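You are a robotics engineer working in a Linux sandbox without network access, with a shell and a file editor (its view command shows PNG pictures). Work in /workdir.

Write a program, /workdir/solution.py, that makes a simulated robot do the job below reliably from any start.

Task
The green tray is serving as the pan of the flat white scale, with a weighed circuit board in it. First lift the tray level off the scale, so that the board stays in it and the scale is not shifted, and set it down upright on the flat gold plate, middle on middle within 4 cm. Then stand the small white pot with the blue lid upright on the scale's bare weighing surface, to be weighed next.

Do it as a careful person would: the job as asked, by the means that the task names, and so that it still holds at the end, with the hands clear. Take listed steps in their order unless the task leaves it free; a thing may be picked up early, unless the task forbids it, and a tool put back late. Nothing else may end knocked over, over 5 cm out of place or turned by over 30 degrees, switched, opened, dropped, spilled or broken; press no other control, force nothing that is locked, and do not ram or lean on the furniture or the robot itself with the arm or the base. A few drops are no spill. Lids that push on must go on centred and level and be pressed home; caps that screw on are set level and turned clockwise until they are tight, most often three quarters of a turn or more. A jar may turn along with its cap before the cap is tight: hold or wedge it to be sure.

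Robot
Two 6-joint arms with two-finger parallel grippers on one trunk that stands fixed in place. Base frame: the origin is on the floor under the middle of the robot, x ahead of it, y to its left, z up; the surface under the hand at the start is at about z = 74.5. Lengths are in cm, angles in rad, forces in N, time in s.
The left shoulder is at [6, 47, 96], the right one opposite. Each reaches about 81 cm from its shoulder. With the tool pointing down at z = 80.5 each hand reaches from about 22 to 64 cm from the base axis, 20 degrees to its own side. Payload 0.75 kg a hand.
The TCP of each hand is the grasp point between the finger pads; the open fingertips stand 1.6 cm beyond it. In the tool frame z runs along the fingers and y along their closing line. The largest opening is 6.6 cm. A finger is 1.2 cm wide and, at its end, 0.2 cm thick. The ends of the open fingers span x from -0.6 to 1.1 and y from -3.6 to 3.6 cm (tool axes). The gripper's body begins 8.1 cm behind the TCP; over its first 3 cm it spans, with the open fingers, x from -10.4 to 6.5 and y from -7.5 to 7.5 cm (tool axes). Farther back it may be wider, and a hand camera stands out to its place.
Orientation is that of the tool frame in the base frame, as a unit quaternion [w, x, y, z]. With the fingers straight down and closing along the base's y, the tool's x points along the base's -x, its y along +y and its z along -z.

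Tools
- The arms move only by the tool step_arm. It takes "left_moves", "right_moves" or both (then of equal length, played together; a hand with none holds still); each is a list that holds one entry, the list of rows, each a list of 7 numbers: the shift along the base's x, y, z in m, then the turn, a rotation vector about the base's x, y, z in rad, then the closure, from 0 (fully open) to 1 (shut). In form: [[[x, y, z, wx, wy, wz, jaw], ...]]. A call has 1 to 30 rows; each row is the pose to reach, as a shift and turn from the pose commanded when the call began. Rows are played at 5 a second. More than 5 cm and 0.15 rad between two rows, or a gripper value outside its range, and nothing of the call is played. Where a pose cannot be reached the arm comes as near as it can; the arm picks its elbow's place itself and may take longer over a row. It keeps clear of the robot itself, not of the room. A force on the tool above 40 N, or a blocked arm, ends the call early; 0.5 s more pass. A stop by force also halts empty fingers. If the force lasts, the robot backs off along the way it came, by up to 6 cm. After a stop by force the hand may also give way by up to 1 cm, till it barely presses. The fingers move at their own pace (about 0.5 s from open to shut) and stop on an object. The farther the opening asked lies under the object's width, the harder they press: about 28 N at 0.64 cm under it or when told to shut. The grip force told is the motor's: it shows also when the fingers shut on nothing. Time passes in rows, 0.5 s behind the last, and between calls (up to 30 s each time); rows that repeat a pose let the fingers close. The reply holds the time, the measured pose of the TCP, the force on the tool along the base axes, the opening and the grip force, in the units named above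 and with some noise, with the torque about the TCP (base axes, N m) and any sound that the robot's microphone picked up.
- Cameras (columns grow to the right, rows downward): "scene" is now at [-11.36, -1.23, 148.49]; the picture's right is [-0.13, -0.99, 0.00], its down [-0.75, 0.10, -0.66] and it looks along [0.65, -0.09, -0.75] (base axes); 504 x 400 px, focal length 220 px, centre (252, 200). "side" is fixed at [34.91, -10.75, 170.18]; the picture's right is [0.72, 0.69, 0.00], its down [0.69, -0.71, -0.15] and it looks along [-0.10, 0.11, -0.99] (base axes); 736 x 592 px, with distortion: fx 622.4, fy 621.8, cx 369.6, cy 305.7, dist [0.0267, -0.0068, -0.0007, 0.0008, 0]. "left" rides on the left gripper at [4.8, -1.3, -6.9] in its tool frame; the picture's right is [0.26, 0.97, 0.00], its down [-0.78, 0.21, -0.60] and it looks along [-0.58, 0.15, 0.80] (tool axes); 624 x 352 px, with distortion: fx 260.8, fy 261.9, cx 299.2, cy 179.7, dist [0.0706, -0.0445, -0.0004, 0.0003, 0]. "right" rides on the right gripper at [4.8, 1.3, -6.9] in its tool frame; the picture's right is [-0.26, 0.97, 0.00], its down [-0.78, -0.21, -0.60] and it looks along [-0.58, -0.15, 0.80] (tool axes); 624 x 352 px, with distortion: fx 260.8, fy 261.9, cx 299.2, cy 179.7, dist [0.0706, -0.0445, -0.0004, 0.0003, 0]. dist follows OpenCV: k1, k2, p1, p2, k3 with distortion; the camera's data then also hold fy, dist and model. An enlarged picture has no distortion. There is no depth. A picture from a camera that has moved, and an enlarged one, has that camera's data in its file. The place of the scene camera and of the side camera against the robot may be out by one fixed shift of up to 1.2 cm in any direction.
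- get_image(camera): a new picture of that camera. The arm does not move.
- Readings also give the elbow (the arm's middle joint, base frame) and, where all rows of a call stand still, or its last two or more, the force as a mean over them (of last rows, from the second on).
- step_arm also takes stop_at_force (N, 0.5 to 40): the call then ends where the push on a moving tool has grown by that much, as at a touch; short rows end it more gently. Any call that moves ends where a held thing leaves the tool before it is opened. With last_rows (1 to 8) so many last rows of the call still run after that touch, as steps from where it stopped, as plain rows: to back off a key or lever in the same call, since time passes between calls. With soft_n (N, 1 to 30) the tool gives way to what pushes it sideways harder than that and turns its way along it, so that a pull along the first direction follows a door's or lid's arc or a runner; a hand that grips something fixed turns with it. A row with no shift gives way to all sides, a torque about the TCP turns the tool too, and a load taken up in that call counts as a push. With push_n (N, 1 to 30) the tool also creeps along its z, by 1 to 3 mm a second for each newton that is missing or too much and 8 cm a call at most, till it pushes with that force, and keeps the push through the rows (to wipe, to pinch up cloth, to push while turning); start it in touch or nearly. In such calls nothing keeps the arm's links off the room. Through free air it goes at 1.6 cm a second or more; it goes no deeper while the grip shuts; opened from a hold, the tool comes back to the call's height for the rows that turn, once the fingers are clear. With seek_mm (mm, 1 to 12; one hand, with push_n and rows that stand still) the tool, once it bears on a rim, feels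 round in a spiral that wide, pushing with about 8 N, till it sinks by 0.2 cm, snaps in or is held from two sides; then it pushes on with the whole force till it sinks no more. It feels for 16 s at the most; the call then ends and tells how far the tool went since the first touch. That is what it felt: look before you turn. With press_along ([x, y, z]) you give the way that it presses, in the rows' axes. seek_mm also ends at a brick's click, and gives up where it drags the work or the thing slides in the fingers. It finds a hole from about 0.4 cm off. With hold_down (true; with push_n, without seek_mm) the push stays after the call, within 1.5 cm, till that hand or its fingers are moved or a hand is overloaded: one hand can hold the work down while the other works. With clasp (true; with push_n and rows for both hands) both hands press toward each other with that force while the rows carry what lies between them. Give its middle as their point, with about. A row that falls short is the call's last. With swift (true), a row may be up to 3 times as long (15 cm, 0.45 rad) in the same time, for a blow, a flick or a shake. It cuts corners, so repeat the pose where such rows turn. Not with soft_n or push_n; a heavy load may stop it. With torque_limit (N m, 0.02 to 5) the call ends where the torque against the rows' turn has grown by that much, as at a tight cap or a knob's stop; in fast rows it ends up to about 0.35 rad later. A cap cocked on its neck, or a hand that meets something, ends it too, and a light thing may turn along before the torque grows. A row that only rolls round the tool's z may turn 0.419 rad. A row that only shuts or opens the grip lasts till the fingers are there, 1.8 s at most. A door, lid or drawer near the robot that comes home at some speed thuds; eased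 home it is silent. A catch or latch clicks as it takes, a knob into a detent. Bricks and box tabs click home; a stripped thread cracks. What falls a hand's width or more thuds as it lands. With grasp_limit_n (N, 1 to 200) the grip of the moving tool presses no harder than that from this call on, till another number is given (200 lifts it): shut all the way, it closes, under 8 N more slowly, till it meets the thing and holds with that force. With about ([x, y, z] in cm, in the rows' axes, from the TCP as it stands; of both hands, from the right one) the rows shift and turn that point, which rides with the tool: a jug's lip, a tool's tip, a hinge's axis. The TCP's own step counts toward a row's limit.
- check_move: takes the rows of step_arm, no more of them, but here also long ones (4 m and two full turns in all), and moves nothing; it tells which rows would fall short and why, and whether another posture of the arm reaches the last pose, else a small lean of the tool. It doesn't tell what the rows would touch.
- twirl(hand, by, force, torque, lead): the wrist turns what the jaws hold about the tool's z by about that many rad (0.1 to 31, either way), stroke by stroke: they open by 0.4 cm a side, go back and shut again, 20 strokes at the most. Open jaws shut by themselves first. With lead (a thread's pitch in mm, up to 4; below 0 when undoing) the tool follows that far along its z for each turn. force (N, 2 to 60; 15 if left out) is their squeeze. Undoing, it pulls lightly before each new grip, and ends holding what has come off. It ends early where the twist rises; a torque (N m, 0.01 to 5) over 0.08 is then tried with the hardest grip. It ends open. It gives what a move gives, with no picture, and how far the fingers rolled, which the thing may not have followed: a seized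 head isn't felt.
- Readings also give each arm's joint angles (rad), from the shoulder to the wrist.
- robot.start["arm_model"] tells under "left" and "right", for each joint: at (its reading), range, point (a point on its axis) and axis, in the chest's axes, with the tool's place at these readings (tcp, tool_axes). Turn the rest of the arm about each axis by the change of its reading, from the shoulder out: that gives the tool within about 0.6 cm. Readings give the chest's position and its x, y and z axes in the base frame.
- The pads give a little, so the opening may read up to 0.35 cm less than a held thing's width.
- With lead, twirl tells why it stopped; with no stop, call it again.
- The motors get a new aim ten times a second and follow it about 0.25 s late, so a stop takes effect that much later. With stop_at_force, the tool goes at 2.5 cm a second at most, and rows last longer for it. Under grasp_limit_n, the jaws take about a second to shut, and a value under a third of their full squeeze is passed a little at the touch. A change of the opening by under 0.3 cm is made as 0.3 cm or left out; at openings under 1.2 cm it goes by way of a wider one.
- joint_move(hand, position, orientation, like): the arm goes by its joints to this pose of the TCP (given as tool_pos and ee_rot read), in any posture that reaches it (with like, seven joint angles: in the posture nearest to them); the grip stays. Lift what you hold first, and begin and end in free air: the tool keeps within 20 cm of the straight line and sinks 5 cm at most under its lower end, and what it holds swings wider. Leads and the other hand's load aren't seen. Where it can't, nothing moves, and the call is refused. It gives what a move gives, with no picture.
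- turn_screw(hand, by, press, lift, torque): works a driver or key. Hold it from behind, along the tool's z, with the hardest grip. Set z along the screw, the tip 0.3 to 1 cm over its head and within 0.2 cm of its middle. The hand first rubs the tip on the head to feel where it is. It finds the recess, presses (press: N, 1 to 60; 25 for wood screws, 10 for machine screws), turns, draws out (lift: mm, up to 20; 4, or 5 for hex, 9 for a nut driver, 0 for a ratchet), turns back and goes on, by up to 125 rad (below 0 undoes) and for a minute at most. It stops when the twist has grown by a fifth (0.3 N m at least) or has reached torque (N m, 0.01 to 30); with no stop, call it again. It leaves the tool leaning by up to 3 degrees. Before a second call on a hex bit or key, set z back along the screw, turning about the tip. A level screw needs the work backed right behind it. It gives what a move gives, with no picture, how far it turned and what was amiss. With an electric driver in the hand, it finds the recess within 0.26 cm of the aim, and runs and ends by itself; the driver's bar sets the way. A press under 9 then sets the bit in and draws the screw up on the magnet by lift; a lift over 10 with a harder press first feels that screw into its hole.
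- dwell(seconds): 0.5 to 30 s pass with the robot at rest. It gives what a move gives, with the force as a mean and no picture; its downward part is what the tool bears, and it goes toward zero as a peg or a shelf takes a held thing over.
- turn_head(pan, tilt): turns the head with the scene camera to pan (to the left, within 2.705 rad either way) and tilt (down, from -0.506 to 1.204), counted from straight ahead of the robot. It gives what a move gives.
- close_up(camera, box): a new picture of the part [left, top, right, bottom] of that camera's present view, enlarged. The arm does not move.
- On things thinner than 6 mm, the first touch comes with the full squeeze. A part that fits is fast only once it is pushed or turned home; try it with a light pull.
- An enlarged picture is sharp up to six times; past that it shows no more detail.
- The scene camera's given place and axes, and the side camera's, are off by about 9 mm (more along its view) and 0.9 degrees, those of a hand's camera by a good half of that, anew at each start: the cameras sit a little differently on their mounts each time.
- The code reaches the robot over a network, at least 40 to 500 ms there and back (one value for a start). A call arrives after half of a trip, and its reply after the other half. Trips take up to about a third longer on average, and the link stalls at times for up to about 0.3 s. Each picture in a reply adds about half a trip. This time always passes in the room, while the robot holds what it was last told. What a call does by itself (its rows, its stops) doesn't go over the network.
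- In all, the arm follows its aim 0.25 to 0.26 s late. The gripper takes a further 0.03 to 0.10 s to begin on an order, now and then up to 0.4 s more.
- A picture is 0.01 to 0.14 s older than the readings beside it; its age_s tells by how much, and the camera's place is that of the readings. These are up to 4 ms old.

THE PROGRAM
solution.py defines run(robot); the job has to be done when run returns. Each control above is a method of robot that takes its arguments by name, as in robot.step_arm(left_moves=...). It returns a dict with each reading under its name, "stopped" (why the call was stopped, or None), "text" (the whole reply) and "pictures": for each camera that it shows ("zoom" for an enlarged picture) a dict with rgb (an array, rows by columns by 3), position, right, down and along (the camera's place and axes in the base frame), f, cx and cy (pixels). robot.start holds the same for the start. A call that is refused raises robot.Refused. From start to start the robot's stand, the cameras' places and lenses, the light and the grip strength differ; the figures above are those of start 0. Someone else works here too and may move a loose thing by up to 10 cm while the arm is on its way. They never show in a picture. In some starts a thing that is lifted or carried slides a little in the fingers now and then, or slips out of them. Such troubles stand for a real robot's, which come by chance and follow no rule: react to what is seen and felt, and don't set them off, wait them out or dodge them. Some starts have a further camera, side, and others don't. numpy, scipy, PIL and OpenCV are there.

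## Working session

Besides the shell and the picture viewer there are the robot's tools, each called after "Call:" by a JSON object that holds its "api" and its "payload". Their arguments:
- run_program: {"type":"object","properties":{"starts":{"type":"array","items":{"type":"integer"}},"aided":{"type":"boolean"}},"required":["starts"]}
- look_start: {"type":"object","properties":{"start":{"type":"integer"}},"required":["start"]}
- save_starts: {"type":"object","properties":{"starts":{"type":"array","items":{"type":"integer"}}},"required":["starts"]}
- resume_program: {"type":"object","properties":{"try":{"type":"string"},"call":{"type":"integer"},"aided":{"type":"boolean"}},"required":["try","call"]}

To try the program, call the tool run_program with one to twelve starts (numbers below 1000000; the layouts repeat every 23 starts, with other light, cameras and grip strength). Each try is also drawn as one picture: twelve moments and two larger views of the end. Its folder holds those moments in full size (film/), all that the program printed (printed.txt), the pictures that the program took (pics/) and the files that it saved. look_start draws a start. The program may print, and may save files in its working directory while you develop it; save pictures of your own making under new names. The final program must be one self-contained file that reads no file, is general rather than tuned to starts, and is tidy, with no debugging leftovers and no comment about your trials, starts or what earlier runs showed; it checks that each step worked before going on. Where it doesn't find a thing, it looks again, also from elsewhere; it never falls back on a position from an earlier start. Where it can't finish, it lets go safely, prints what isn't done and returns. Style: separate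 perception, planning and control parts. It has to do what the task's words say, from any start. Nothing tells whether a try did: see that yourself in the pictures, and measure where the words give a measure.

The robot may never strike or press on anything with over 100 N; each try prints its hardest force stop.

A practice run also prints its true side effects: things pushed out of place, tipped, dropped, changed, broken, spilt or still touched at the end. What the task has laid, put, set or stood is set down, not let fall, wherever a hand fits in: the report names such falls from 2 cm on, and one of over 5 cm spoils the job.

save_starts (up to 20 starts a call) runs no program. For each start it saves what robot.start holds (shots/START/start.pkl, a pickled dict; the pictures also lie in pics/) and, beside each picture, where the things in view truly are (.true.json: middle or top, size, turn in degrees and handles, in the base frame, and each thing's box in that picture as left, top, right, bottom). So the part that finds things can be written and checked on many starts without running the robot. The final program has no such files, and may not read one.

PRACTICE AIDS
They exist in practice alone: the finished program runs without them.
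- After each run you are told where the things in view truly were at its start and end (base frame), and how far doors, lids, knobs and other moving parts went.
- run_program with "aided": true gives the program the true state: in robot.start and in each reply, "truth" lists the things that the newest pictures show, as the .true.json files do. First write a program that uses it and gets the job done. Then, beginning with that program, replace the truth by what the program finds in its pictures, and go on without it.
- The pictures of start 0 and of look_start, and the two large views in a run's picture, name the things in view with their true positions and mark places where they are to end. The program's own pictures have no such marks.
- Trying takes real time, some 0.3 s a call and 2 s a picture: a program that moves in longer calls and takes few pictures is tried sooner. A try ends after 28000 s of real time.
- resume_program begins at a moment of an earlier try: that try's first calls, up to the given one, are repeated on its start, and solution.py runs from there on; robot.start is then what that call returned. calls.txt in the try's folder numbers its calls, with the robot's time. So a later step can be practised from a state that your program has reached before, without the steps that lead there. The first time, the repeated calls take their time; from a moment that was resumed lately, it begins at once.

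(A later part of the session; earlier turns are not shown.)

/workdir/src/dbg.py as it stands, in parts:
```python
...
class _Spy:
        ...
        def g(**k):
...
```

Call:
{"api": "run_program", "payload": {"starts": [7,15,16,17,18,19,20,21]}}

```text
start 7: the program ran to its end; ended at 95 s after 92 calls; force stops 0; side effects: none; picture: runs/008_start7/film.png
truly, at the start (base frame, cm): green parts tray middle [42.0, 10.0, 78.8], turned -90.0 degrees; build plate middle [37.0, -11.0, 74.8], turned -90.0 degrees; parcel desiccant pot middle [37.0, 28.0, 76.9], turned -90.0 degrees; parts scale pan top [41.8, 10.0, 76.3], turned -90.0 degrees; parts scale middle [40.0, 10.0, 75.4], turned -90.0 degrees; parts scale tare button middle [31.4, 4.5, 76.4], slid to -0.0 (shut 0.0, open 0.2); circuit board middle [42.0, 10.0, 77.4], turned -90.0 degrees; desiccant pot lid middle [37.0, 28.0, 78.9], turned -90.0 degrees; vented lid middle [58.0, 4.5, 74.7], turned -97.0 degrees; vented lid middle [61.0, -4.5, 74.7], turned -101.0 degrees; small casing middle [59.0, 25.0, 76.8], turned -86.0 degrees; rough large casing middle [60.1, -22.1, 78.5], turned 93.0 degrees; small casing middle [60.0, 15.0, 76.8], turned -99.0 degrees; prepared casing middle [59.0, 40.5, 76.8], turned 3.0 degrees; rubber stamp middle [74.5, -7.5, 78.4], turned -90.0 degrees; prepared casing middle [58.5, 55.5, 76.8], turned -2.0 degrees
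truly, at the end (base frame, cm): green parts tray middle [39.0, -10.9, 77.2], turned -90.0 degrees; build plate middle [37.0, -11.0, 74.8], turned -90.0 degrees; parcel desiccant pot middle [41.0, 9.0, 78.7], turned -90.0 degrees; parts scale pan top [41.8, 10.0, 76.3], turned -90.0 degrees; parts scale middle [40.0, 10.0, 75.4], turned -90.0 degrees; circuit board middle [39.0, -10.9, 75.8], turned -90.0 degrees; desiccant pot lid middle [41.0, 9.0, 80.7], turned -90.0 degrees; sanding block middle [57.0, -40.0, 76.0], turned -5.0 degrees; rough large casing middle [60.1, -22.1, 78.5], turned 93.0 degrees; prepared casing middle [59.0, 40.5, 76.8], turned 3.0 degrees; small casing middle [59.0, 25.0, 76.8], turned -86.0 degrees; parts scale tare button middle [31.4, 4.5, 76.4], slid to -0.0 (shut 0.0, open 0.2); prepared casing middle [58.5, 55.5, 76.8], turned -2.0 degrees; small casing middle [60.0, 15.0, 76.8], turned -99.0 degrees; wiping cloth middle [60.4, -55.5, 74.8], its own corners [[55.0, -50.5, 74.6], [54.8, -51.0, 74.8], [55.0, -51.1, 75.0], [55.3, -50.7, 75.2]], 27% lying open
truly, parts that move: parts scale tare button slides from 0 (shut) to 2 (open) mm: -0 at the start, -0 to -0 on the way, -0 at the end
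Done.

start 15: the program ran to its end; ended at 84 s after 92 calls; force stops 0; side effects: none; picture: runs/008_start15/film.png
truly, at the start (base frame, cm): green parts tray middle [37.0, 5.0, 78.8], turned -90.0 degrees; build plate middle [32.0, -16.0, 74.8], turned -90.0 degrees; parcel desiccant pot middle [32.0, 23.0, 76.9], turned -90.0 degrees; parts scale pan top [36.8, 5.0, 76.3], turned -90.0 degrees; parts scale middle [35.0, 5.0, 75.4], turned -90.0 degrees; desiccant pot lid middle [32.0, 23.0, 78.9], turned -90.0 degrees; parts scale tare button middle [26.4, -0.5, 76.4], slid to -0.0 (shut 0.0, open 0.2); circuit board middle [37.0, 5.0, 77.4], turned -90.0 degrees; small casing middle [54.0, 20.0, 76.8], turned -86.0 degrees; prepared casing middle [54.0, 35.5, 76.8], turned 3.0 degrees; small casing middle [55.0, 10.0, 76.8], turned -99.0 degrees; vented lid middle [53.0, -0.5, 74.7], turned -97.0 degrees; vented lid middle [56.0, -9.5, 74.7], turned -101.0 degrees; rough large casing middle [55.1, -27.1, 78.5], turned 93.0 degrees
truly, at the end (base frame, cm): green parts tray middle [33.8, -16.0, 77.2], turned -89.0 degrees; build plate middle [32.0, -16.0, 74.8], turned -90.0 degrees; parcel desiccant pot middle [36.7, 4.5, 78.7], turned -89.0 degrees; parts scale pan top [36.8, 5.0, 76.3], turned -90.0 degrees; parts scale middle [35.0, 5.0, 75.4], turned -90.0 degrees; circuit board middle [33.8, -16.0, 75.8], turned -89.0 degrees; sanding block middle [52.0, -45.0, 76.0], turned -5.0 degrees; rough large casing middle [55.1, -27.1, 78.5], turned 93.0 degrees; desiccant pot lid middle [36.7, 4.5, 80.7], turned -89.0 degrees; prepared casing middle [54.0, 35.5, 76.8], turned 3.0 degrees; small casing middle [54.0, 20.0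, 76.8], turned -86.0 degrees; prepared casing middle [53.5, 50.5, 76.8], turned -2.0 degrees; parts scale tare button middle [26.4, -0.5, 76.4], slid to -0.0 (shut 0.0, open 0.2); small casing middle [55.0, 10.0, 76.8], turned -99.0 degrees; wiping cloth middle [55.4, -60.5, 74.8], its own corners [[50.0, -55.5, 74.6], [49.8, -56.0, 74.8], [50.0, -56.1, 75.0], [50.3, -55.7, 75.2]], 27% lying open; vented lid middle [56.0, -9.5, 74.7], turned -101.0 degrees
truly, parts that move: parts scale tare button slides from 0 (shut) to 2 (open) mm: -0 at the start, -0 to -0 on the way, -0 at the end; press power switch turns from -12 (shut) to 12 (open) degrees: -12 at the start, -12 to -12 on the way, -12 at the end
Done.

start 16: the program ran to its end; ended at 93 s after 91 calls; force stops 0; side effects: none; picture: runs/008_start16/film.png
truly, at the start (base frame, cm): green parts tray middle [37.0, 5.0, 78.8], turned -90.0 degrees; build plate middle [32.0, -16.0, 74.8], turned -90.0 degrees; parcel desiccant pot middle [32.0, 23.0, 76.9], turned -90.0 degrees; parts scale pan top [36.8, 5.0, 76.3], turned -90.0 degrees; parts scale middle [35.0, 5.0, 75.4], turned -90.0 degrees; parts scale tare button middle [26.4, -0.5, 76.4], slid to -0.0 (shut 0.0, open 0.2); desiccant pot lid middle [32.0, 23.0, 78.9], turned -90.0 degrees; circuit board middle [37.0, 5.0, 77.4], turned -90.0 degrees; vented lid middle [53.0, -0.5, 74.7], turned -97.0 degrees; rough large casing middle [55.1, -27.1, 78.5], turned 93.0 degrees; vented lid middle [56.0, -9.5, 74.7], turned -101.0 degrees; small casing middle [54.0, 20.0, 76.8], turned -86.0 degrees; small casing middle [55.0, 10.0, 76.8], turned -99.0 degrees
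truly, at the end (base frame, cm): green parts tray middle [33.7, -16.0, 77.2], turned -90.0 degrees; build plate middle [32.0, -16.0, 74.8], turned -90.0 degrees; parcel desiccant pot middle [36.9, 4.7, 78.7], turned -90.0 degrees; parts scale pan top [36.8, 5.0, 76.3], turned -90.0 degrees; parts scale middle [35.0, 5.0, 75.4], turned -90.0 degrees; circuit board middle [33.7, -15.9, 75.8], turned -90.0 degrees; rough large casing middle [55.1, -27.1, 78.5], turned 93.0 degrees; second brass insert of the right prepared casing middle [52.0, 31.4, 76.0], slid to 0.0 (shut 0.0, open 0.5); sanding block middle [52.0, -45.0, 76.0], turned -5.0 degrees; prepared casing middle [54.0, 35.5, 76.8], turned 3.0 degrees; desiccant pot lid middle [36.9, 4.7, 80.7], turned -90.0 degrees; first brass insert of the right prepared casing middle [56.0, 39.6, 76.0], slid to 0.0 (shut 0.0, open 0.5); small casing middle [54.0, 20.0, 76.8], turned -86.0 degrees; prepared casing middle [53.5, 50.5, 76.8], turned -2.0 degrees; parts scale tare button middle [26.4, -0.5, 76.4], slid to -0.0 (shut 0.0, open 0.2); small casing middle [55.0, 10.0, 76.8], turned -99.0 degrees
truly, parts that move: parts scale tare button slides from 0 (shut) to 2 (open) mm: -0 at the start, -0 to -0 on the way, -0 at the end; second brass insert of the right prepared casing slides from 0 (shut) to 5 (open) mm: 0 at the start, 0 to 0 on the way, 0 at the end; first brass insert of the right prepared casing slides from 0 (shut) to 5 (open) mm: 0 at the start, 0 to 0 on the way, 0 at the end
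Done.

start 17: the program ran to its end; ended at 78 s after 92 calls; force stops 0; side effects: none; picture: runs/008_start17/film.png
truly, at the start (base frame, cm): green parts tray middle [37.0, 5.0, 78.8], turned -90.0 degrees; build plate middle [32.0, -16.0, 74.8], turned -90.0 degrees; parcel desiccant pot middle [32.0, 23.0, 76.9], turned -90.0 degrees; parts scale pan top [36.8, 5.0, 76.3], turned -90.0 degrees; parts scale middle [35.0, 5.0, 75.4], turned -90.0 degrees; desiccant pot lid middle [32.0, 23.0, 78.9], turned -90.0 degrees; parts scale tare button middle [26.4, -0.5, 76.4], slid to -0.0 (shut 0.0, open 0.2); circuit board middle [37.0, 5.0, 77.4], turned -90.0 degrees; small casing middle [54.0, 20.0, 76.8], turned -86.0 degrees; prepared casing middle [54.0, 35.5, 76.8], turned 3.0 degrees; vented lid middle [53.0, -0.5, 74.7], turned -97.0 degrees; vented lid middle [56.0, -9.5, 74.7], turned -101.0 degrees; rough large casing middle [55.2, -27.0, 78.5], turned 93.0 degrees; small casing middle [55.0, 10.0, 76.8], turned -99.0 degrees; prepared casing middle [53.5, 50.5, 76.8], turned -2.0 degrees; press power switch middle [70.5, 33.7, 79.0], turned to -12.0 degrees (shut -12.0, open 12.0)
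truly, at the end (base frame, cm): green parts tray middle [33.7, -15.9, 77.2], turned -89.0 degrees; build plate middle [32.0, -16.0, 74.8], turned -90.0 degrees; parcel desiccant pot middle [36.7, 4.6, 78.7], turned -91.0 degrees; parts scale pan top [36.8, 5.0, 76.3], turned -90.0 degrees; parts scale middle [35.0, 5.0, 75.4], turned -90.0 degrees; circuit board middle [33.7, -16.0, 75.8], turned -89.0 degrees; rough large casing middle [55.2, -27.0, 78.5], turned 93.0 degrees; sanding block middle [52.0, -45.0, 76.0], turned -5.0 degrees; prepared casing middle [54.0, 35.5, 76.8], turned 3.0 degrees; desiccant pot lid middle [36.7, 4.6, 80.7], turned -91.0 degrees; small casing middle [54.0, 20.0, 76.8], turned -86.0 degrees; prepared casing middle [53.5, 50.5, 76.8], turned -2.0 degrees; parts scale tare button middle [26.4, -0.5, 76.4], slid to -0.0 (shut 0.0, open 0.2); vented lid middle [56.0, -9.5, 74.7], turned -101.0 degrees; small casing middle [55.0, 10.0, 76.8], turned -99.0 degrees; wiping cloth middle [55.4, -60.4, 74.8], its own corners [[50.0, -55.5, 74.6], [49.8, -56.0, 74.8], [50.1, -56.1, 75.0], [50.3, -55.6, 75.2]], 27% lying open
truly, parts that move: parts scale tare button slides from 0 (shut) to 2 (open) mm: -0 at the start, -0 to -0 on the way, -0 at the end; press power switch turns from -12 (shut) to 12 (open) degrees: -12 at the start, -12 to -12 on the way, -12 at the end; first brass insert of the left prepared casing slides from 0 (shut) to 5 (open) mm: 0 at the start, 0 to 0 on the way, 0 at the end
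Done.

start 18: the program ran to its end; ended at 89 s after 91 calls; force stops 0; side effects: none; picture: runs/008_start18/film.png
truly, at the start (base frame, cm): green parts tray middle [37.0, 5.0, 78.8], turned -90.0 degrees; build plate middle [32.0, -16.0, 74.8], turned -90.0 degrees; parcel desiccant pot middle [32.0, 23.0, 76.9], turned -90.0 degrees; parts scale pan top [36.8, 5.0, 76.3], turned -90.0 degrees; parts scale middle [35.0, 5.0, 75.4], turned -90.0 degrees; prepared casing middle [54.0, 35.5, 76.8], turned 3.0 degrees; desiccant pot lid middle [32.0, 23.0, 78.9], turned -90.0 degrees; prepared casing middle [53.5, 50.5, 76.8], turned -2.0 degrees; small casing middle [54.0, 20.0, 76.8], turned -86.0 degrees; press power switch middle [70.5, 33.7, 79.0], turned to -12.0 degrees (shut -12.0, open 12.0); parts scale tare button middle [26.4, -0.5, 76.4], slid to -0.0 (shut 0.0, open 0.2); soldering iron cord middle [79.3, 38.6, 99.9]; circuit board middle [37.0, 5.0, 77.4], turned -90.0 degrees; vented lid middle [71.0, 21.0, 79.2], turned -2.0 degrees; press carriage middle [79.3, 47.9, 98.5], slid to -0.0 (shut 0.0, open 10.5); small casing middle [55.0, 10.0, 76.8], turned -99.0 degrees
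truly, at the end (base frame, cm): green parts tray middle [33.8, -16.0, 77.2], turned -90.0 degrees; build plate middle [32.0, -16.0, 74.8], turned -90.0 degrees; parcel desiccant pot middle [37.2, 4.9, 78.7], turned -91.0 degrees; parts scale pan top [36.8, 5.0, 76.3], turned -90.0 degrees; parts scale middle [35.0, 5.0, 75.4], turned -90.0 degrees; circuit board middle [33.8, -15.9, 75.8], turned -90.0 degrees; rough large casing middle [55.2, -27.0, 78.5], turned 93.0 degrees; sanding block middle [52.0, -45.0, 76.0], turned -5.0 degrees; prepared casing middle [54.0, 35.5, 76.8], turned 3.0 degrees; desiccant pot lid middle [37.2, 4.9, 80.7], turned -91.0 degrees; small casing middle [54.0, 20.0, 76.8], turned -86.0 degrees; prepared casing middle [53.5, 50.5, 76.8], turned -2.0 degrees; parts scale tare button middle [26.4, -0.5, 76.4], slid to -0.0 (shut 0.0, open 0.2); small casing middle [55.0, 10.0, 76.8], turned -99.0 degrees; vented lid middle [56.0, -9.5, 74.7], turned -101.0 degrees; wiping cloth middle [55.4, -60.4, 74.8], its own corners [[50.0, -55.5, 74.6], [49.8, -56.0, 74.8], [50.1, -56.1, 75.0], [50.3, -55.6, 75.2]], 27% lying open
truly, parts that move: press power switch turns from -12 (shut) to 12 (open) degrees: -12 at the start, -12 to -12 on the way, -12 at the end; parts scale tare button slides from 0 (shut) to 2 (open) mm: -0 at the start, -0 to -0 on the way, -0 at the end; press carriage slides from 0 (shut) to 105 (open) mm: -0 at the start, -0 to -0 on the way, -0 at the end
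Done.

start 19: the program ran to its end; ended at 88 s after 117 calls; force stops 0; side effects: none; picture: runs/008_start19/film.png
truly, at the start (base frame, cm): green parts tray middle [37.0, 5.0, 78.8], turned -90.0 degrees; build plate middle [32.0, -16.0, 74.8], turned -90.0 degrees; parcel desiccant pot middle [32.0, 23.0, 76.9], turned -90.0 degrees; parts scale pan top [36.8, 5.0, 76.3], turned -90.0 degrees; parts scale middle [35.0, 5.0, 75.4], turned -90.0 degrees; desiccant pot lid middle [32.0, 23.0, 78.9], turned -90.0 degrees; prepared casing middle [54.0, 35.5, 76.8], turned 3.0 degrees; small casing middle [54.0, 20.0, 76.8], turned -86.0 degrees; parts scale tare button middle [26.4, -0.5, 76.4], slid to -0.0 (shut 0.0, open 0.2); prepared casing middle [53.5, 50.5, 76.8], turned -2.0 degrees; circuit board middle [37.0, 5.0, 77.4], turned -90.0 degrees; press power switch middle [70.5, 33.7, 79.0], turned to -12.0 degrees (shut -12.0, open 12.0); soldering iron cord middle [79.3, 38.6, 99.9]; small casing middle [55.0, 10.0, 76.8], turned -99.0 degrees; vented lid middle [71.0, 21.0, 79.2], turned -2.0 degrees; press carriage middle [79.3, 47.9, 98.5], slid to -0.0 (shut 0.0, open 10.5)
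truly, at the end (base frame, cm): green parts tray middle [33.9, -16.0, 77.2], turned -90.0 degrees; build plate middle [32.0, -16.0, 74.8], turned -90.0 degrees; parcel desiccant pot middle [36.6, 4.4, 78.7], turned -90.0 degrees; parts scale pan top [36.8, 5.0, 76.3], turned -90.0 degrees; parts scale middle [35.0, 5.0, 75.4], turned -90.0 degrees; circuit board middle [33.9, -16.1, 75.8], turned -90.0 degrees; rough large casing middle [55.2, -27.0, 78.5], turned 93.0 degrees; sanding block middle [52.0, -45.0, 76.0], turned -5.0 degrees; prepared casing middle [54.0, 35.5, 76.8], turned 3.0 degrees; prepared casing middle [53.5, 50.5, 76.8], turned -2.0 degrees; small casing middle [54.0, 20.0, 76.8], turned -86.0 degrees; desiccant pot lid middle [36.6, 4.4, 80.7], turned -90.0 degrees; parts scale tare button middle [26.4, -0.5, 76.4], slid to -0.0 (shut 0.0, open 0.2); vented lid middle [56.0, -9.5, 74.7], turned -101.0 degrees; small casing middle [55.0, 10.0, 76.8], turned -99.0 degrees; wiping cloth middle [55.4, -60.4, 74.8], its own corners [[50.0, -55.5, 74.6], [49.8, -56.0, 74.8], [50.1, -56.1, 75.0], [50.3, -55.6, 75.2]], 27% lying open
truly, parts that move: parts scale tare button slides from 0 (shut) to 2 (open) mm: -0 at the start, -0 to -0 on the way, -0 at the end; press power switch turns from -12 (shut) to 12 (open) degrees: -12 at the start, -12 to -12 on the way, -12 at the end; press carriage slides from 0 (shut) to 105 (open) mm: -0 at the start, -0 to -0 on the way, -0 at the end
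Looking again: the right arm was stopped: stopped in row 5 (right hand): the held thing left the tool; the commanded pose is now the measured one.
Done.

start 20: the program ran to its end; ended at 84 s after 91 calls; force stops 0; side effects: none; picture: runs/008_start20/film.png
truly, at the start (base frame, cm): green parts tray middle [37.0, 5.0, 78.8], turned -90.0 degrees; build plate middle [32.0, -16.0, 74.8], turned -90.0 degrees; parcel desiccant pot middle [32.0, 23.0, 76.9], turned -90.0 degrees; parts scale pan top [36.8, 5.0, 76.3], turned -90.0 degrees; parts scale middle [35.0, 5.0, 75.4], turned -90.0 degrees; rough large casing middle [55.1, -27.1, 78.5], turned 93.0 degrees; desiccant pot lid middle [32.0, 23.0, 78.9], turned -90.0 degrees; parts scale tare button middle [26.4, -0.5, 76.4], slid to -0.0 (shut 0.0, open 0.2); circuit board middle [37.0, 5.0, 77.4], turned -90.0 degrees; vented lid middle [56.0, -9.5, 74.7], turned -101.0 degrees; vented lid middle [53.0, -0.5, 74.7], turned -97.0 degrees; small casing middle [54.0, 20.0, 76.8], turned -86.0 degrees; small casing middle [55.0, 10.0, 76.8], turned -99.0 degrees; rubber stamp middle [69.5, -12.5, 78.4], turned -90.0 degrees; prepared casing middle [54.0, 35.5, 76.8], turned 3.0 degrees; sanding block middle [52.0, -45.0, 76.0], turned -5.0 degrees
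truly, at the end (base frame, cm): green parts tray middle [33.8, -16.0, 77.2], turned -90.0 degrees; build plate middle [32.0, -16.0, 74.8], turned -90.0 degrees; parcel desiccant pot middle [36.3, 4.2, 78.7], turned -90.0 degrees; parts scale pan top [36.8, 5.0, 76.3], turned -90.0 degrees; parts scale middle [35.0, 5.0, 75.4], turned -90.0 degrees; circuit board middle [33.8, -16.2, 75.8], turned -90.0 degrees; rough large casing middle [55.1, -27.1, 78.5], turned 93.0 degrees; sanding block middle [52.0, -45.0, 76.0], turned -5.0 degrees; prepared casing middle [54.0, 35.5, 76.8], turned 3.0 degrees; desiccant pot lid middle [36.3, 4.2, 80.7], turned -90.0 degrees; small casing middle [54.0, 20.0, 76.8], turned -86.0 degrees; prepared casing middle [53.5, 50.5, 76.8], turned -2.0 degrees; parts scale tare button middle [26.4, -0.5, 76.4], slid to -0.0 (shut 0.0, open 0.2); small casing middle [55.0, 10.0, 76.8], turned -99.0 degrees; wiping cloth middle [55.4, -60.5, 74.8], its own corners [[50.0, -55.5, 74.6], [49.8, -56.0, 74.8], [50.0, -56.1, 75.0], [50.3, -55.7, 75.2]], 27% lying open; vented lid middle [56.0, -9.5, 74.7], turned -101.0 degrees
truly, parts that move: parts scale tare button slides from 0 (shut) to 2 (open) mm: -0 at the start, -0 to -0 on the way, -0 at the end
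Done.

start 21: the program ran to its end; ended at 76 s after 92 calls; force stops 0; side effects: none; picture: runs/008_start21/film.png
truly, at the start (base frame, cm): green parts tray middle [37.0, 5.0, 78.8], turned -90.0 degrees; build plate middle [32.0, -16.0, 74.8], turned -90.0 degrees; parcel desiccant pot middle [32.0, 23.0, 76.9], turned -90.0 degrees; parts scale pan top [36.8, 5.0, 76.3], turned -90.0 degrees; parts scale middle [35.0, 5.0, 75.4], turned -90.0 degrees; parts scale tare button middle [26.4, -0.5, 76.4], slid to -0.0 (shut 0.0, open 0.2); circuit board middle [37.0, 5.0, 77.4], turned -90.0 degrees; desiccant pot lid middle [32.0, 23.0, 78.9], turned -90.0 degrees; small casing middle [54.0, 20.0, 76.8], turned -86.0 degrees; vented lid middle [53.0, -0.5, 74.7], turned -97.0 degrees; prepared casing middle [54.0, 35.5, 76.8], turned 3.0 degrees; vented lid middle [56.0, -9.5, 74.7], turned -101.0 degrees; rough large casing middle [55.1, -27.1, 78.5], turned 93.0 degrees; small casing middle [55.0, 10.0, 76.8], turned -99.0 degrees; prepared casing middle [53.5, 50.5, 76.8], turned -2.0 degrees; press power switch middle [70.5, 33.7, 79.0], turned to -12.0 degrees (shut -12.0, open 12.0)
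truly, at the end (base frame, cm): green parts tray middle [33.9, -16.1, 77.2], turned -90.0 degrees; build plate middle [32.0, -16.0, 74.8], turned -90.0 degrees; parcel desiccant pot middle [37.1, 4.9, 78.7], turned -89.0 degrees; parts scale pan top [36.8, 5.0, 76.3], turned -90.0 degrees; parts scale middle [35.0, 5.0, 75.4], turned -90.0 degrees; circuit board middle [33.9, -16.0, 75.8], turned -90.0 degrees; rough large casing middle [55.1, -27.1, 78.5], turned 93.0 degrees; sanding block middle [52.0, -45.0, 76.0], turned -5.0 degrees; prepared casing middle [54.0, 35.5, 76.8], turned 3.0 degrees; desiccant pot lid middle [37.1, 4.9, 80.7], turned -89.0 degrees; small casing middle [54.0, 20.0, 76.8], turned -86.0 degrees; prepared casing middle [53.5, 50.5, 76.8], turned -2.0 degrees; small casing middle [55.0, 10.0, 76.8], turned -99.0 degrees; parts scale tare button middle [26.4, -0.5, 76.4], slid to -0.0 (shut 0.0, open 0.2); wiping cloth middle [55.4, -60.5, 74.8], its own corners [[50.0, -55.5, 74.6], [49.8, -56.0, 74.8], [50.0, -56.1, 75.0], [50.3, -55.7, 75.2]], 27% lying open; vented lid middle [56.0, -9.5, 74.7], turned -101.0 degrees
truly, parts that move: parts scale tare button slides from 0 (shut) to 2 (open) mm: -0 at the start, -0 to -0 on the way, -0 at the end; press power switch turns from -12 (shut) to 12 (open) degrees: -12 at the start, -12 to -12 on the way, -12 at the end
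Done.
```

```bash
cd /workdir && cut -c1-170 runs/008_start19/trace.txt | sed -n 1,72p | grep -v "fit gold"
```

```text
        fit green tray zoom #3 [35.87  3.35 76.71] r[-0.5  0.1 -0.6] s0.96
  2.7 l by [-14.1   1.8  -4.5] [-0. -1.  0.] -> [30.17, 34.02, 98.63] [0.5 0.6 0.2] F[14. -6.  3.] w6.59 g0.0  
  4.7 r by [  2.9   2.  -13.9] [ 6. -0. -1.] -> [30.65, -6.08, 95.11] [ 5.7 -0.3 -0.5] F[2. 5. 7.] w6.59 g0.0  
        fit green tray zoom #4 [35.87  3.35 76.72] r[-0.5  0.1 -0.6] s0.95
        fit fingers hand #5 [ 0.24 -0.27 -0.81] r[ 0.1 -0.  -0. ] s0.82
        fit green tray hand #5 [37.16  3.86 75.57] r[-0.6  1.9 -1.1] s1.00
  6.7 r by [  7.    1.5 -11.2] [-1.  2. -1.] -> [37.27, -5.03, 83.3] [ 4.7  2.3 -1.4] F[-14. -16.   2.] w3.39 g0.1  
  7.7 r by [0.3 0.4 0.6] [ 0. -0.  0.] -> [37.73, -4.47, 83.99] [ 5.4  1.8 -1.3] F[-15. -18.   0.] w3.39 g0.0  
        fit green tray zoom #6 [35.88  3.36 76.69] r[-0.4  0.1 -0.6] s0.89
        fit green tray hand #7 [35.96  3.68 76.81] r[-0.5  0.  -0.6] s0.87
  9.9 r by [-0.   0.6 -4.4] [-0.  0.  0.] -> [37.89, -4.01, 79.84] [ 5.3  1.8 -1.3] F[-3. -5.  4.] w3.39 g0.2  
 10.9 r by [-0.2  0.1 -0.3] [-0.  0.  0.] -> [37.79, -3.85, 79.57] [ 5.4  1.7 -1.1] F[1. 1. 4.] w3.39 g0.2  
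        fit green tray zoom #8 [35.9   3.36 76.67] r[-0.4  0.  -0.5] s0.87
 12.4 r by [0. 0. 0.] [0. 0. 0.] -> [37.73, -3.8, 79.56] [ 5.4  1.7 -1.3] F[-2. -4.  5.] w0.22 g32.6 grasp_limit_n=200  
        fit green tray zoom #9 [35.88  3.39 76.67] r[-0.4  0.  -0.6] s0.90
 13.9 r by [0.  0.  1.9] [-0.  0. -0.] -> [37.37, -4.22, 79.74] [ 3.9  2.9 -1.3] F[-7. -9. -5.] w0.22 g32.6  
        fit green tray zoom #10 [35.45  2.9  76.81] r[-0.9  0.4 -0.4] s0.90
 15.4 r by [0.4 0.5 1.7] [ 0. -0. -0.] -> [37.72, -3.84, 81.02] [ 3.7  2.9 -1.1] F[-6. -8. -6.] w0.22 g32.8  
        fit green tray zoom #11 [35.86  3.23 77.86] r[-2.4  0.3 -0.6] s0.88
 16.5 r by [0.  0.  0.4] [ 2. -0.  0.] -> [37.68, -3.58, 80.96] [ 5.   2.4 -1.1] F[16. 22. -7.] w0.22 g32.8  
        fit green tray zoom #12 [35.83  3.56 77.98] r[-1.1 -0.1 -0.5] s0.90
 18.1 r by [-0.4 -3.   0.2] [ 1.  0. -0.] -> [37.22, -6.46, 81.36] [ 5.7  2.6 -1.3] F[15. 20. -8.] w0.22 g32.7  
        fit green tray zoom #14 [35.35  0.72 78.22] r[-0.7 -0.2 -0.6] s0.93
 20.3 r by [-1.2 -7.9 -0. ] [ 0.  0. -0.] -> [36.08, -14.2, 81.97] [ 6.2  3.1 -1.4] F[14. 14. -6.] w0.22 g33.0  
        fit green tray zoom #16 [34.2  -6.9  76.87] r[-0.4  0.6 -0.7] s0.93
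 22.6 r by [-1.2 -7.9  1.4] [-0. -1.  0.] -> [35.29, -20.34, 83.78] [ 6.9  2.5 -1.4] F[2. 0. 0.] w0.0 g25.9 stopped in row 5 (right hand): the held thing left the tool; t
 24.0 r by [0. 0. 0.] [0. 0. 0.] -> [35.29, -20.25, 83.77] [ 7.1  2.5 -1.5] F[2. 3. 1.] w3.39 g0.1  
 25.9 r by [ 0.1 -0.9  7.4] [0. 0. 0.] -> [35.06, -21.32, 90.09] [ 6.3  3.8 -1.3] F[ -1.   0. -10.] w3.39 g0.1  
Looking again: the right arm was stopped: stopped in row 5 (right hand): the held thing left the tool; the commanded pose is now the measured one.
        fit green tray zoom #20 [34.18 -7.91 76.22] r[ 7.6 -0.3 -0.6] s0.89
 27.6 r by [-4.2  2.6  1.4] [ 7. -2. -0.] -> [31.55, -18.65, 92.07] [12.9  0.8 -1.3] F[14. 10.  1.] w6.59 g0.1  
        fit green tray zoom #21 [34.18 -7.91 76.22] r[ 7.6 -0.3 -0.6] s0.90
        fit green tray hand #22 [33.69 -7.7  76.37] r[ 7.5  0.2 -0.6] s1.00
 29.4 r by [ 4.1  2.3 -9.6] [0. 1. 0.] -> [34.93, -16.55, 83.21] [14.   1.5 -1.3] F[-12.  -9.   4.] w3.39 g0.0  
 30.4 r by [ 0.7  0.2 -0.7] [-1.  0. -0.] -> [35.64, -16.28, 82.55] [13.6  1.7 -1.1] F[-13. -10.   2.] w3.39 g0.0  
        fit green tray zoom #23 [34.18 -7.92 76.21] r[ 7.5 -0.3 -0.6] s0.88
        fit green tray hand #24 [34.21 -7.83 76.29] r[ 7.6 -0.3 -0.8] s0.88
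 32.6 r by [ 0.   1.  -4.4] [-0.  0. -0.] -> [35.86, -15.52, 78.11] [12.7  2.1 -1.8] F[-10. -10.   4.] w3.39 g0.1  
        fit green tray zoom #25 [34.17 -7.92 76.23] r[ 7.3 -0.3 -0.7] s0.88
 34.1 r by [0. 0. 0.] [0. 0. 0.] -> [35.93, -15.39, 78.14] [13.   1.8 -2. ] F[-4. -5.  5.] w0.22 g32.7 grasp_limit_n=200  
        fit green tray zoom #26 [34.28 -8.05 76.19] r[ 7.6 -0.2 -0.8] s0.88
 35.9 r by [0.  0.4 3. ] [-8.  0.  0.] -> [35.7, -15.19, 80.15] [ 4.2  2.9 -2.1] F[-6. -8. -4.] w0.22 g33.7  
        fit green tray zoom #27 [33.9  -8.15 77.07] r[-1.5  1.2 -1.2] s0.95
 37.2 r by [0.4 0.  0.8] [ 1. -1.  0.] -> [35.78, -15.14, 80.3] [ 3.9  2.6 -1.9] F[-2. -1. -8.] w0.22 g32.6  
        fit green tray zoom #28 [33.96 -8.13 77.13] r[-2.1  1.  -1. ] s0.95
 38.3 r by [ 0.3 -0.   0.7] [ 2. -1.  0.] -> [36.35, -14.88, 81.03] [ 5.6  1.1 -1. ] F[13. 14. -7.] w0.22 g32.9  
        fit green tray zoom #29 [34.5  -7.76 78.06] r[-0.8 -0.6 -0.2] s0.95
 39.9 r by [-0.5 -3.  -0.4] [ 0.  1. -0.] -> [35.85, -17.77, 80.88] [ 6.3  1.7 -1.4] F[12. 12. -8.] w0.22 g32.8  
        fit green tray zoom #31 [ 34.03 -10.68  77.95] r[-0.4  0.  -0.5] s0.99
 42.1 r by [-1.4 -7.  -0.2] [-0.  0. -0.] -> [34.43, -24.66, 81.16] [ 6.8  1.7 -1.4] F[13. 10. -8.] w0.22 g32.6  
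        fit green tray zoom #33 [ 32.57 -17.7   78.31] r[-0.5 -0.1 -0.5] s1.00
 43.8 r by [ 0.1  0.  -2.3] [-0.  0. -0.] -> [34.93, -24.35, 80.2] [ 7.6  0.5 -1.4] F[3. 3. 5.] w0.22 g33.2  
        fit green tray zoom #35 [ 33.2  -17.36  77.36] r[ 0.5 -1.5 -0.3] s0.90
 45.0 r by [-0.5 -0.2 -1.2] [-1.  2. -0.] -> [34.47, -24.63, 79.06] [ 6.7  1.9 -1.8] F[3. 2. 5.] w0.22 g32.5  
        fit green tray zoom #36 [ 32.77 -17.73  76.04] r[-0.4 -0.  -0.6] s0.91
 46.1 r by [-0.  -0.  -0.4] [0. 0. 0.] -> [34.44, -24.68, 78.68] [ 6.5  1.9 -1.9] F[3. 3. 5.] w0.22 g33.1  
 47.1 r by [-0.  -0.  -0.4] [0. 0. 0.] -> [34.42, -24.68, 78.19] [ 6.5  2.1 -1.9] F[1. 0. 7.] w0.22 g32.4  
 48.1 r by [-0.  -0.  -0.4] [0. 0. 0.] -> [34.5, -24.63, 78.18] [ 6.7  1.8 -1.9] F[-0. -2. 16.] w0.22 g33.3  
 49.0 r by [0.  0.  0.7] [0. 0. 0.] -> [34.47, -24.66, 78.18] [ 6.7  1.9 -1.9] F[ 2.  2. -1.] w0.22 g32.5  
 50.4 r by [0. 0. 0.] [0. 0. 0.] -> [34.24, -24.79, 78.18] [ 6.2  2.6 -1.7] F[-3. -1. -0.] w3.42 g0.1  
 52.4 r by [ 0.  -0.8  7.5] [0. 0. 0.] -> [33.79, -25.76, 84.53] [ 5.3  4.1 -1.8] F[ -3.  -0. -10.] w3.42 g0.0  
 53.5 r by [0.  0.  4.4] [0. 0. 0.] -> [34.0, -25.72, 88.86] [ 5.3  4.1 -1.8] F[ -2.  -0. -10.] w3.42 g0.1  
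 55.3 r by [-2.4 -7.   9.1] [-5. -2.  1.] -> [31.83, -32.53, 98.29] [ 0.3  2.1 -0.8] F[ -0.   0. -10.] w6.59 g0.2  
```

View /workdir/runs/008_start19/film.png

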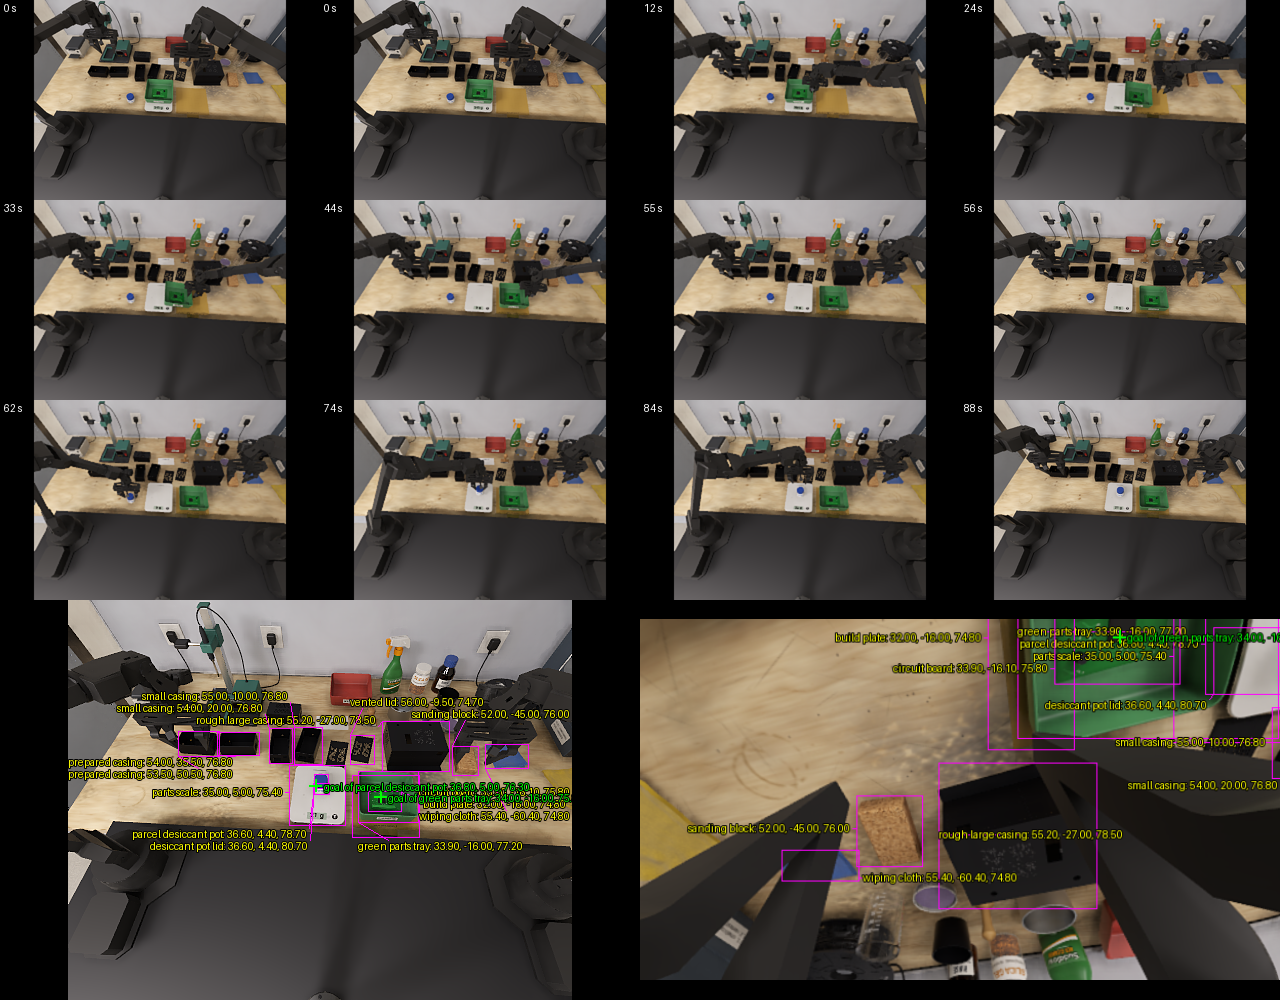

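```bash
cd /workdir && for r in runs/00[678]_*; do echo $r $(grep -m1 "pot local" $r/trace.txt | cut -c1-40); done; cat > slides.py <<'E'
import re,sys,glob,numpy as np
def nums(s): return np.array([float(x) for x in re.findall(r'-?\d+\.?\d*',s)])
for f in sorted(sum([glob.glob(f'runs/{a}/trace.txt') for a in sys.argv[1:]],[])):
    out=[];tool=None;w=9;ref=None
    for l in open(f):
        m=re.search(r'-> (\[.*?\]) (\[.*?\]) F.* w([\d.]+) g([\d.]+)',l)
        if m:
            tool=nums(m[1]);g=float(m[4])
            if g<3: ref=None
        m=re.search(r'fit (green tray zoom|pot hand) #\d+ (\[.*?\])',l)
        if m and tool is not None and g>5:
            d=nums(m[2])-tool
            if ref is None: ref=d; out.append('|')
            else: out.append(f'{(d-ref)[2]:.1f}')
    print(f.split('/')[1],*out[:26])
E
python3 slides.py '00[678]_*'
```

```text
runs/006_start0 pot local [-2.94 18.08 0.09] 0.02278237
runs/006_start1 pot local [-2.84 18.13 -0.06] 0.02560365
runs/006_start2 pot local [-3.06 18.03 0.26] 0.02239791
runs/006_start4 pot local [-2.86 18.11 0.01] 0.03093621
runs/007_start10
runs/007_start11 pot local [-2.76 18.17 -0.12] 0.03162047
runs/007_start12 pot local [-2.92 18.1 0.07] 0.02795148
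runs/007_start13
runs/007_start14 pot local [-2.79 18.14 -0.12] 0.02397784
runs/007_start6 pot local [-2.82 18.11 -0.06] 0.02801336
runs/007_start7 pot local [-2.81 18.16 -0.12] 0.02054738
runs/007_start9 pot local [-3.04 18.02 0.24] 0.03000236
runs/008_start15 pot local [-2.86 18.14 -0.06] 0.01984257
runs/008_start16 pot local [-2.91 18.07 0.02] 0.02018706
runs/008_start17 pot local [-2.85 18.15 -0.08] 0.02014714
runs/008_start18 pot local [-3. 18.05 0.21] 0.03558212
runs/008_start19 pot local [-3. 18.04 0.21] 0.02900319
runs/008_start20 pot local [-2.79 18.14 -0.14] 0.01952626
runs/008_start21 pot local [-2.91 18.1 0.09] 0.03275586
runs/008_start7 pot local [-2.79 18.18 -0.14] 0.02161764
006_start0 | -0.1 -0.2 -0.1 -0.0 0.0 0.1 0.2 0.1 0.2 0.1 | 0.0 0.0 0.0 0.0 0.0 0.0 | 0.0 | 0.0 | 0.0 0.0 0.0
006_start1 | -0.1 -0.3 -0.0 0.1 -0.0 -0.1 -0.1 -0.3 | 0.0 0.0 -0.0 0.0 -0.0 0.0 | 0.0 0.0 | 0.0 0.0 | 0.0 0.0 0.0
006_start2 | -0.1 -0.8 -0.5 -1.1 -1.0 -0.9 -1.0 -1.0 -1.1 | 0.0 0.0 0.0 0.0 0.0 0.0 | 0.0 -0.0 -0.0 | 0.0 0.0 | 0.0
006_start4 | -0.1 -0.7 -0.4 -0.3 -0.5 -0.6 -0.6 -0.6 | 0.0 0.0 0.0 0.0 0.0 0.0 | 0.0 0.0 0.0 | 0.0 0.0 0.0 0.1 |
007_start10 | -0.0 -0.3 -0.0 -0.0 0.0 0.0 -0.0 -0.1 -0.2
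007_start11 | -0.1 -1.0 -1.3 -1.1 -1.0 -1.6 -1.5 -1.6 -1.6 -1.8 | 0.0 0.0 0.0 0.0 0.0 0.0 | 0.0 0.0 -0.0 -0.0 | 0.0 0.0
007_start12 | 0.0 -0.3 -0.2 -2.4 -2.3 -2.3 -2.3 -2.5 | -0.0 -0.0 -0.0 -0.0 -0.0 -0.0
007_start13 | -0.1 -0.2 -0.1 -0.0 0.2 0.4 0.3 0.4 0.2
007_start14 | -0.0 -0.4 -0.1 -0.0 -0.1 -0.1 -0.1 -0.1 -0.3 | 0.0 0.0 0.0 0.0 0.0 0.0 | 0.0 0.0 | 0.0 0.0 0.0
007_start6 | -0.2 -0.2 -0.0 0.0 0.1 0.1 0.0 -0.0 -0.3 | 0.0 0.0 0.0 0.0 0.0 0.0 | 0.0 0.1 0.1 | 0.0 0.0 0.0 |
007_start7 | -0.2 -0.3 | -0.3 | -0.2 0.0 -0.1 0.1 0.1 0.3 0.1 | -0.0 -0.0 -0.0 -0.0 -0.0
007_start9 | -0.1 -0.3 0.1 0.1 0.0 -0.0 -0.0 -0.1 | 0.0 0.0 0.0 0.0 0.0 0.0
008_start15 | -0.0 -0.2 -0.0 -0.1 0.0 0.1 0.1 0.2 0.0 | -0.0 -0.0 -0.0 -0.0 -0.0 -0.0
008_start16 | -0.0 -0.2 -0.0 0.0 0.2 0.2 0.2 0.3 0.1 | 0.0 0.0 0.0 0.0 0.0 0.0
008_start17 | -0.0 -0.3 -0.2 0.2 0.3 0.2 0.3 0.0 | 0.0 0.0 0.0 0.0 0.0 0.0
008_start18 | 0.0 -0.4 0.0 0.0 0.2 0.0 0.0 0.0 -0.2 | 0.0 0.0 0.0 0.0 0.0 0.0
008_start19 | -0.0 -0.3 -0.1 -0.2 -2.2 | -1.1 -1.2 -1.0 -1.0 -0.9 -0.9 -1.1 | 0.0 0.0 0.0 0.0 0.0 0.0
008_start20 | -0.2 -0.2 -0.0 -2.2 -2.3 -2.4 -2.6 -2.5 -2.6 | 0.0 0.0 -0.0 -0.0 -0.0 -0.0
008_start21 | 0.0 -0.2 -0.1 -0.0 0.2 0.4 0.4 0.5 0.2 | -0.0 0.0 -0.0 -0.0 0.0 -0.0
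008_start7 | -0.2 -0.3 -0.1 -0.1 0.0 0.3 0.1 0.3 0.2 | -0.0 -0.0 -0.0 -0.0 -0.0 -0.0
```

```bash
cd /workdir && for r in 007_start11 007_start12; do echo == $r; grep -v "fit gold\|close_up" runs/$r/trace.txt | sed -n '/grasp_limit_n=200/,/w3.[34]/p' | sed 's/fit green tray zoom//; s/  */ /g' | cut -c1-170 | head -21; done; echo; grep -v "fit gold" runs/008_start20/trace.txt | sed -n '/grasp_limit_n=200/,/w3.[34]/p' | sed 's/fit green tray zoom//; s/  */ /g' | cut -c1-170 | sed -n 7,14p
```

```text
== 007_start11
 14.2 r by [0. 0. 0.] [0. 0. 0.] -> [37.28, -3.32, 79.82] [ 6. 0. -2.1] F[-7. -8. 4.] w0.22 g33.3 grasp_limit_n=200 TRUE tray [37.0, 5.2, 78.8] y-90 t0 z76.3
 #9 [37.66 5.35 77.48] r[-0.1 0.4 0.4] s0.76
 16.3 r by [0. 0. 1.8] [-0. 0. 0.] -> [37.01, -3.67, 80.1] [ 4.5 1. -2.3] F[-6. -9. -6.] w0.22 g33.1 TRUE tray [36.7, 4.8, 79.0] y-90 t1 z76.3
 #10 [37.42 4.93 77.67] r[-0.8 1.1 0.3] s0.77
 18.4 r by [0.2 0.4 1.6] [ 1. -1. 0.] -> [37.23, -3.51, 80.89] [ 4.4 0.9 -2.3] F[ 1. 1. -7.] w0.24 g32.6 TRUE tray [36.9, 5.0, 78.8] y-90 t0 z76.3
 #11 [37.61 5.21 77.51] r[-0.4 0.3 0.3] s0.80
 20.4 r by [0.1 0.1 1.8] [0. 0. 0.] -> [37.29, -3.4, 82.29] [ 4.1 1. -2.3] F[ -1. -2. -10.] w0.22 g32.5 TRUE tray [37.0, 5.1, 80.0] y-90 t2 z77.2
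 #12 [37.73 5.22 78.66] r[-1.9 0.4 0.3] s0.77
 22.1 r by [-0. -0. 0.4] [2. 0. 0.] -> [37.41, -3.06, 83.12] [ 6.1 1. -2.1] F[15. 21. -5.] w0.22 g32.6 TRUE tray [37.1, 5.5, 81.1] y-90 t0 z78.5
 #13 [37.77 5.7 79.73] r[-0.2 0.4 0.5] s0.79
 24.6 r by [-0.4 -3. -0.7] [-0. 0. -0.] -> [36.89, -5.99, 82.67] [ 6.1 1. -2.1] F[14. 18. -6.] w0.22 g33.3 TRUE tray [36.6, 2.6, 80.6] y-90 t0 z78.1
 #15 [37.3 2.78 79.3 ] r[-0.2 0.4 0.6] s0.76
 27.8 r by [-1.1 -7.9 -0.3] [-0. 0. -0.] -> [35.83, -13.83, 83.01] [ 6.4 1.6 -2.2] F[13. 14. -6.] w0.24 g33.2 TRUE tray [35.6, -5.2, 80.3] y-90 t0 z77.7
 #17 [36.27 -5.01 79.04] r[-0.2 0.8 0.3] s0.82
 30.9 r by [-1.2 -7.9 -0. ] [-0. -0. -0.] -> [34.73, -21.58, 83.47] [ 6.9 1.1 -2.1] F[12. 11. -6.] w0.22 g32.7 TRUE tray [34.5, -12.9, 80.8] y-90 t1 z78.2
 #19 [ 35.21 -12.74 79.61] r[0.2 0.5 0.2] s0.84
 35.0 r by [-0.5 -3.1 -0.5] [-1. 0. -0.] -> [34.26, -24.65, 83.09] [ 6.8 1.1 -2.4] F[13. 9. -6.] w0.22 g32.7 TRUE tray [34.1, -16.0, 80.4] y-90 t0 z77.8
 #24 [ 34.86 -15.88 79.2 ] r[-0.1 0.3 -0. ] s0.84
 37.6 r by [-0.1 0. -2.4] [-0. 0. 0.] -> [34.46, -24.53, 81.94] [ 7.7 -0.1 -2.3] F[2. 1. 5.] w0.22 g32.7 TRUE tray [34.4, -15.8, 79.4] y-90 t2 z76.5
 #26 [ 35.24 -15.69 78.04] r[ 0.7 -1. 0. ] s0.85
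 39.5 r by [-0.4 -0.1 -1.1] [-1. 2. 0.] -> [33.89, -24.63, 80.68] [ 6.5 1.7 -1.9] F[-4. -2. 3.] w0.22 g33.0 TRUE tray [33.6, -16.0, 77.9] y-90 t0 z75.3
== 007_start12
 12.9 r by [0. 0. 0.] [0. 0. 0.] -> [37.04, -2.39, 80.17] [ 8.7 0.1 -4.4] F[3. 3. 7.] w0.24 g23.4 grasp_limit_n=200 TRUE tray [37.0, 5.4, 78.8] y-90 t0 z76.3
 #9 [36.79 5.87 77.49] r[ 0.8 -0.1 -0.3] s0.76
 14.5 r by [0. 0. 1.9] [-0. 0. 0.] -> [36.55, -2.99, 80.24] [ 6.8 1.5 -4.4] F[-4. -5. -6.] w0.24 g22.9 TRUE tray [36.6, 4.8, 78.9] y-90 t1 z76.3
 #10 [36.26 5.21 77.6 ] r[ 0.8 0.6 -0.4] s0.74
 16.0 r by [0.5 0.7 1.8] [-0. -1. 0.] -> [37.15, -2.27, 82.18] [ 6.9 1. -4.2] F[ -8. -12. -5.] w0.24 g23.2 TRUE tray [37.2, 5.5, 80.5] y-91 t2 z77.6
 #11 [36.92 5.81 79.24] r[-1.5 0.1 -0.6] s0.76
 17.6 r by [-0.4 -3.1 -0.5] [ 2. -0. 0.] -> [36.53, -5.3, 81.07] [ 8. 1.4 -4.1] F[14. 18. -7.] w0.24 g22.6 TRUE tray [36.5, 2.5, 79.5] y-90 t1 z76.8
 #13 [36.14 2.89 78.23] r[-0.4 0.7 -0.2] s0.73
 19.8 r by [-1.1 -8. 0.7] [ 1. -1. 0.] -> [35.57, -13.26, 82.49] [ 9.6 0.8 -4. ] F[12. 13. -7.] w0.24 g23.4 TRUE tray [35.4, -5.1, 78.8] y-90 t0 z76.3
 #15 [35.04 -4.73 77.44] r[ 0.5 0.1 -0. ] s0.80
 22.1 r by [-1. -8. 1.6] [ 0. 0. -0.] -> [34.42, -20.99, 84.66] [10.4 1. -4. ] F[12. 11. -6.] w0.24 g22.6 TRUE tray [34.1, -12.8, 81.1] y-90 t1 z78.5
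 #17 [ 33.68 -12.38 79.66] r[ 0.8 0.8 -0.1] s0.84
 24.2 r by [-0.1 -3.2 -0.6] [-0. -1. -0.] -> [34.41, -24.05, 84.18] [10.8 0.5 -4.2] F[12. 9. -6.] w0.24 g23.5 TRUE tray [34.1, -15.7, 80.7] y-90 t1 z78.1
 #22 [ 33.74 -15.35 79.15] r[ 1. 0.2 -0.2] s0.85
 26.1 r by [-0.1 -0.2 -2.7] [-0. -0. 0.] -> [34.58, -24.16, 82.8] [11.4 -1.3 -4. ] F[3. 2. 6.] w0.24 g22.5 TRUE tray [34.3, -15.8, 79.4] y-90 t2 z76.5
 #24 [ 34.06 -15.34 77.8 ] r[ 1.7 -1.5 0.2] s0.85
 27.4 r by [-0.3 -0.1 -1.2] [-1. 2. -0.] -> [34.23, -24.4, 81.46] [10.4 0.2 -4.2] F[-5. -4. 1.] w0.24 g23.1 TRUE tray [33.9, -16.1, 77.9] y-90 t0 z75.4
 #25 [ 33.57 -15.69 76.32] r[ 0.4 -0. 0. ] s0.85
 28.5 r by [-0. -0. -0.4] [0. 0. 0.] -> [34.24, -24.43, 81.13] [10.2 0.2 -4.1] F[-0. -2. 5.] w0.24 g22.6 TRUE tray [33.9, -16.1, 77.5] y-90 t0 z75.0
 29.4 r by [-0. -0. -0.4] [0. 0. 0.] -> [34.32, -24.36, 80.82] [10.3 0. -4.1] F[2. 0. 7.] w0.24 g22.6 TRUE tray [33.9, -16.0, 77.3] y-90 t0 z74.7
 30.4 r by [-0. -0. -0.4] [0. 0. 0.] -> [34.4, -24.3, 80.73] [10.6 -0.1 -4.2] F[-0. -2. 15.] w0.24 g23.2 TRUE tray [34.0, -16.0, 77.2] y-90 t1 z74.6

 17.7 r by [0.1 0.3 1.1] [ 1. -1. 0.] -> [37.69, -3.42, 81.5] [ 5. 2.3 -0.7] F[17. 20. -6.] w0.21 g32.7 
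 #12 [38.55 6.18 77.6 ] r[ 1.2 -0.1 -0.2] s0.97
 19.9 r by [-0.5 -3. -0.4] [-0. 0. -0.] -> [37.18, -6.01, 81.72] [ 5.4 1.8 -0.7] F[15. 17. -3.] w0.23 g33.0 
 #14 [38.04 3.81 75.62] r[ 1.3 -0.2 -0.3] s0.95
 22.6 r by [-1.2 -7.9 1.6] [-0. 0. -0.] -> [36.03, -13.9, 83.73] [ 5.3 2.4 -0.7] F[13. 13. -6.] w0.21 g32.9 
 #16 [36.78 -4.2 77.52] r[ 1.1 0.2 -0.3] s1.00
 25.4 r by [-1.2 -7.9 -0.3] [ 0. -0. -0.] -> [34.99, -21.73, 84.01] [ 5.7 2.3 -0.5] F[12. 11. -6.] w0.21 g33.1 
 #18 [ 35.72 -12.08 77.71] r[ 1.1 0.2 -0.3] s1.00
```

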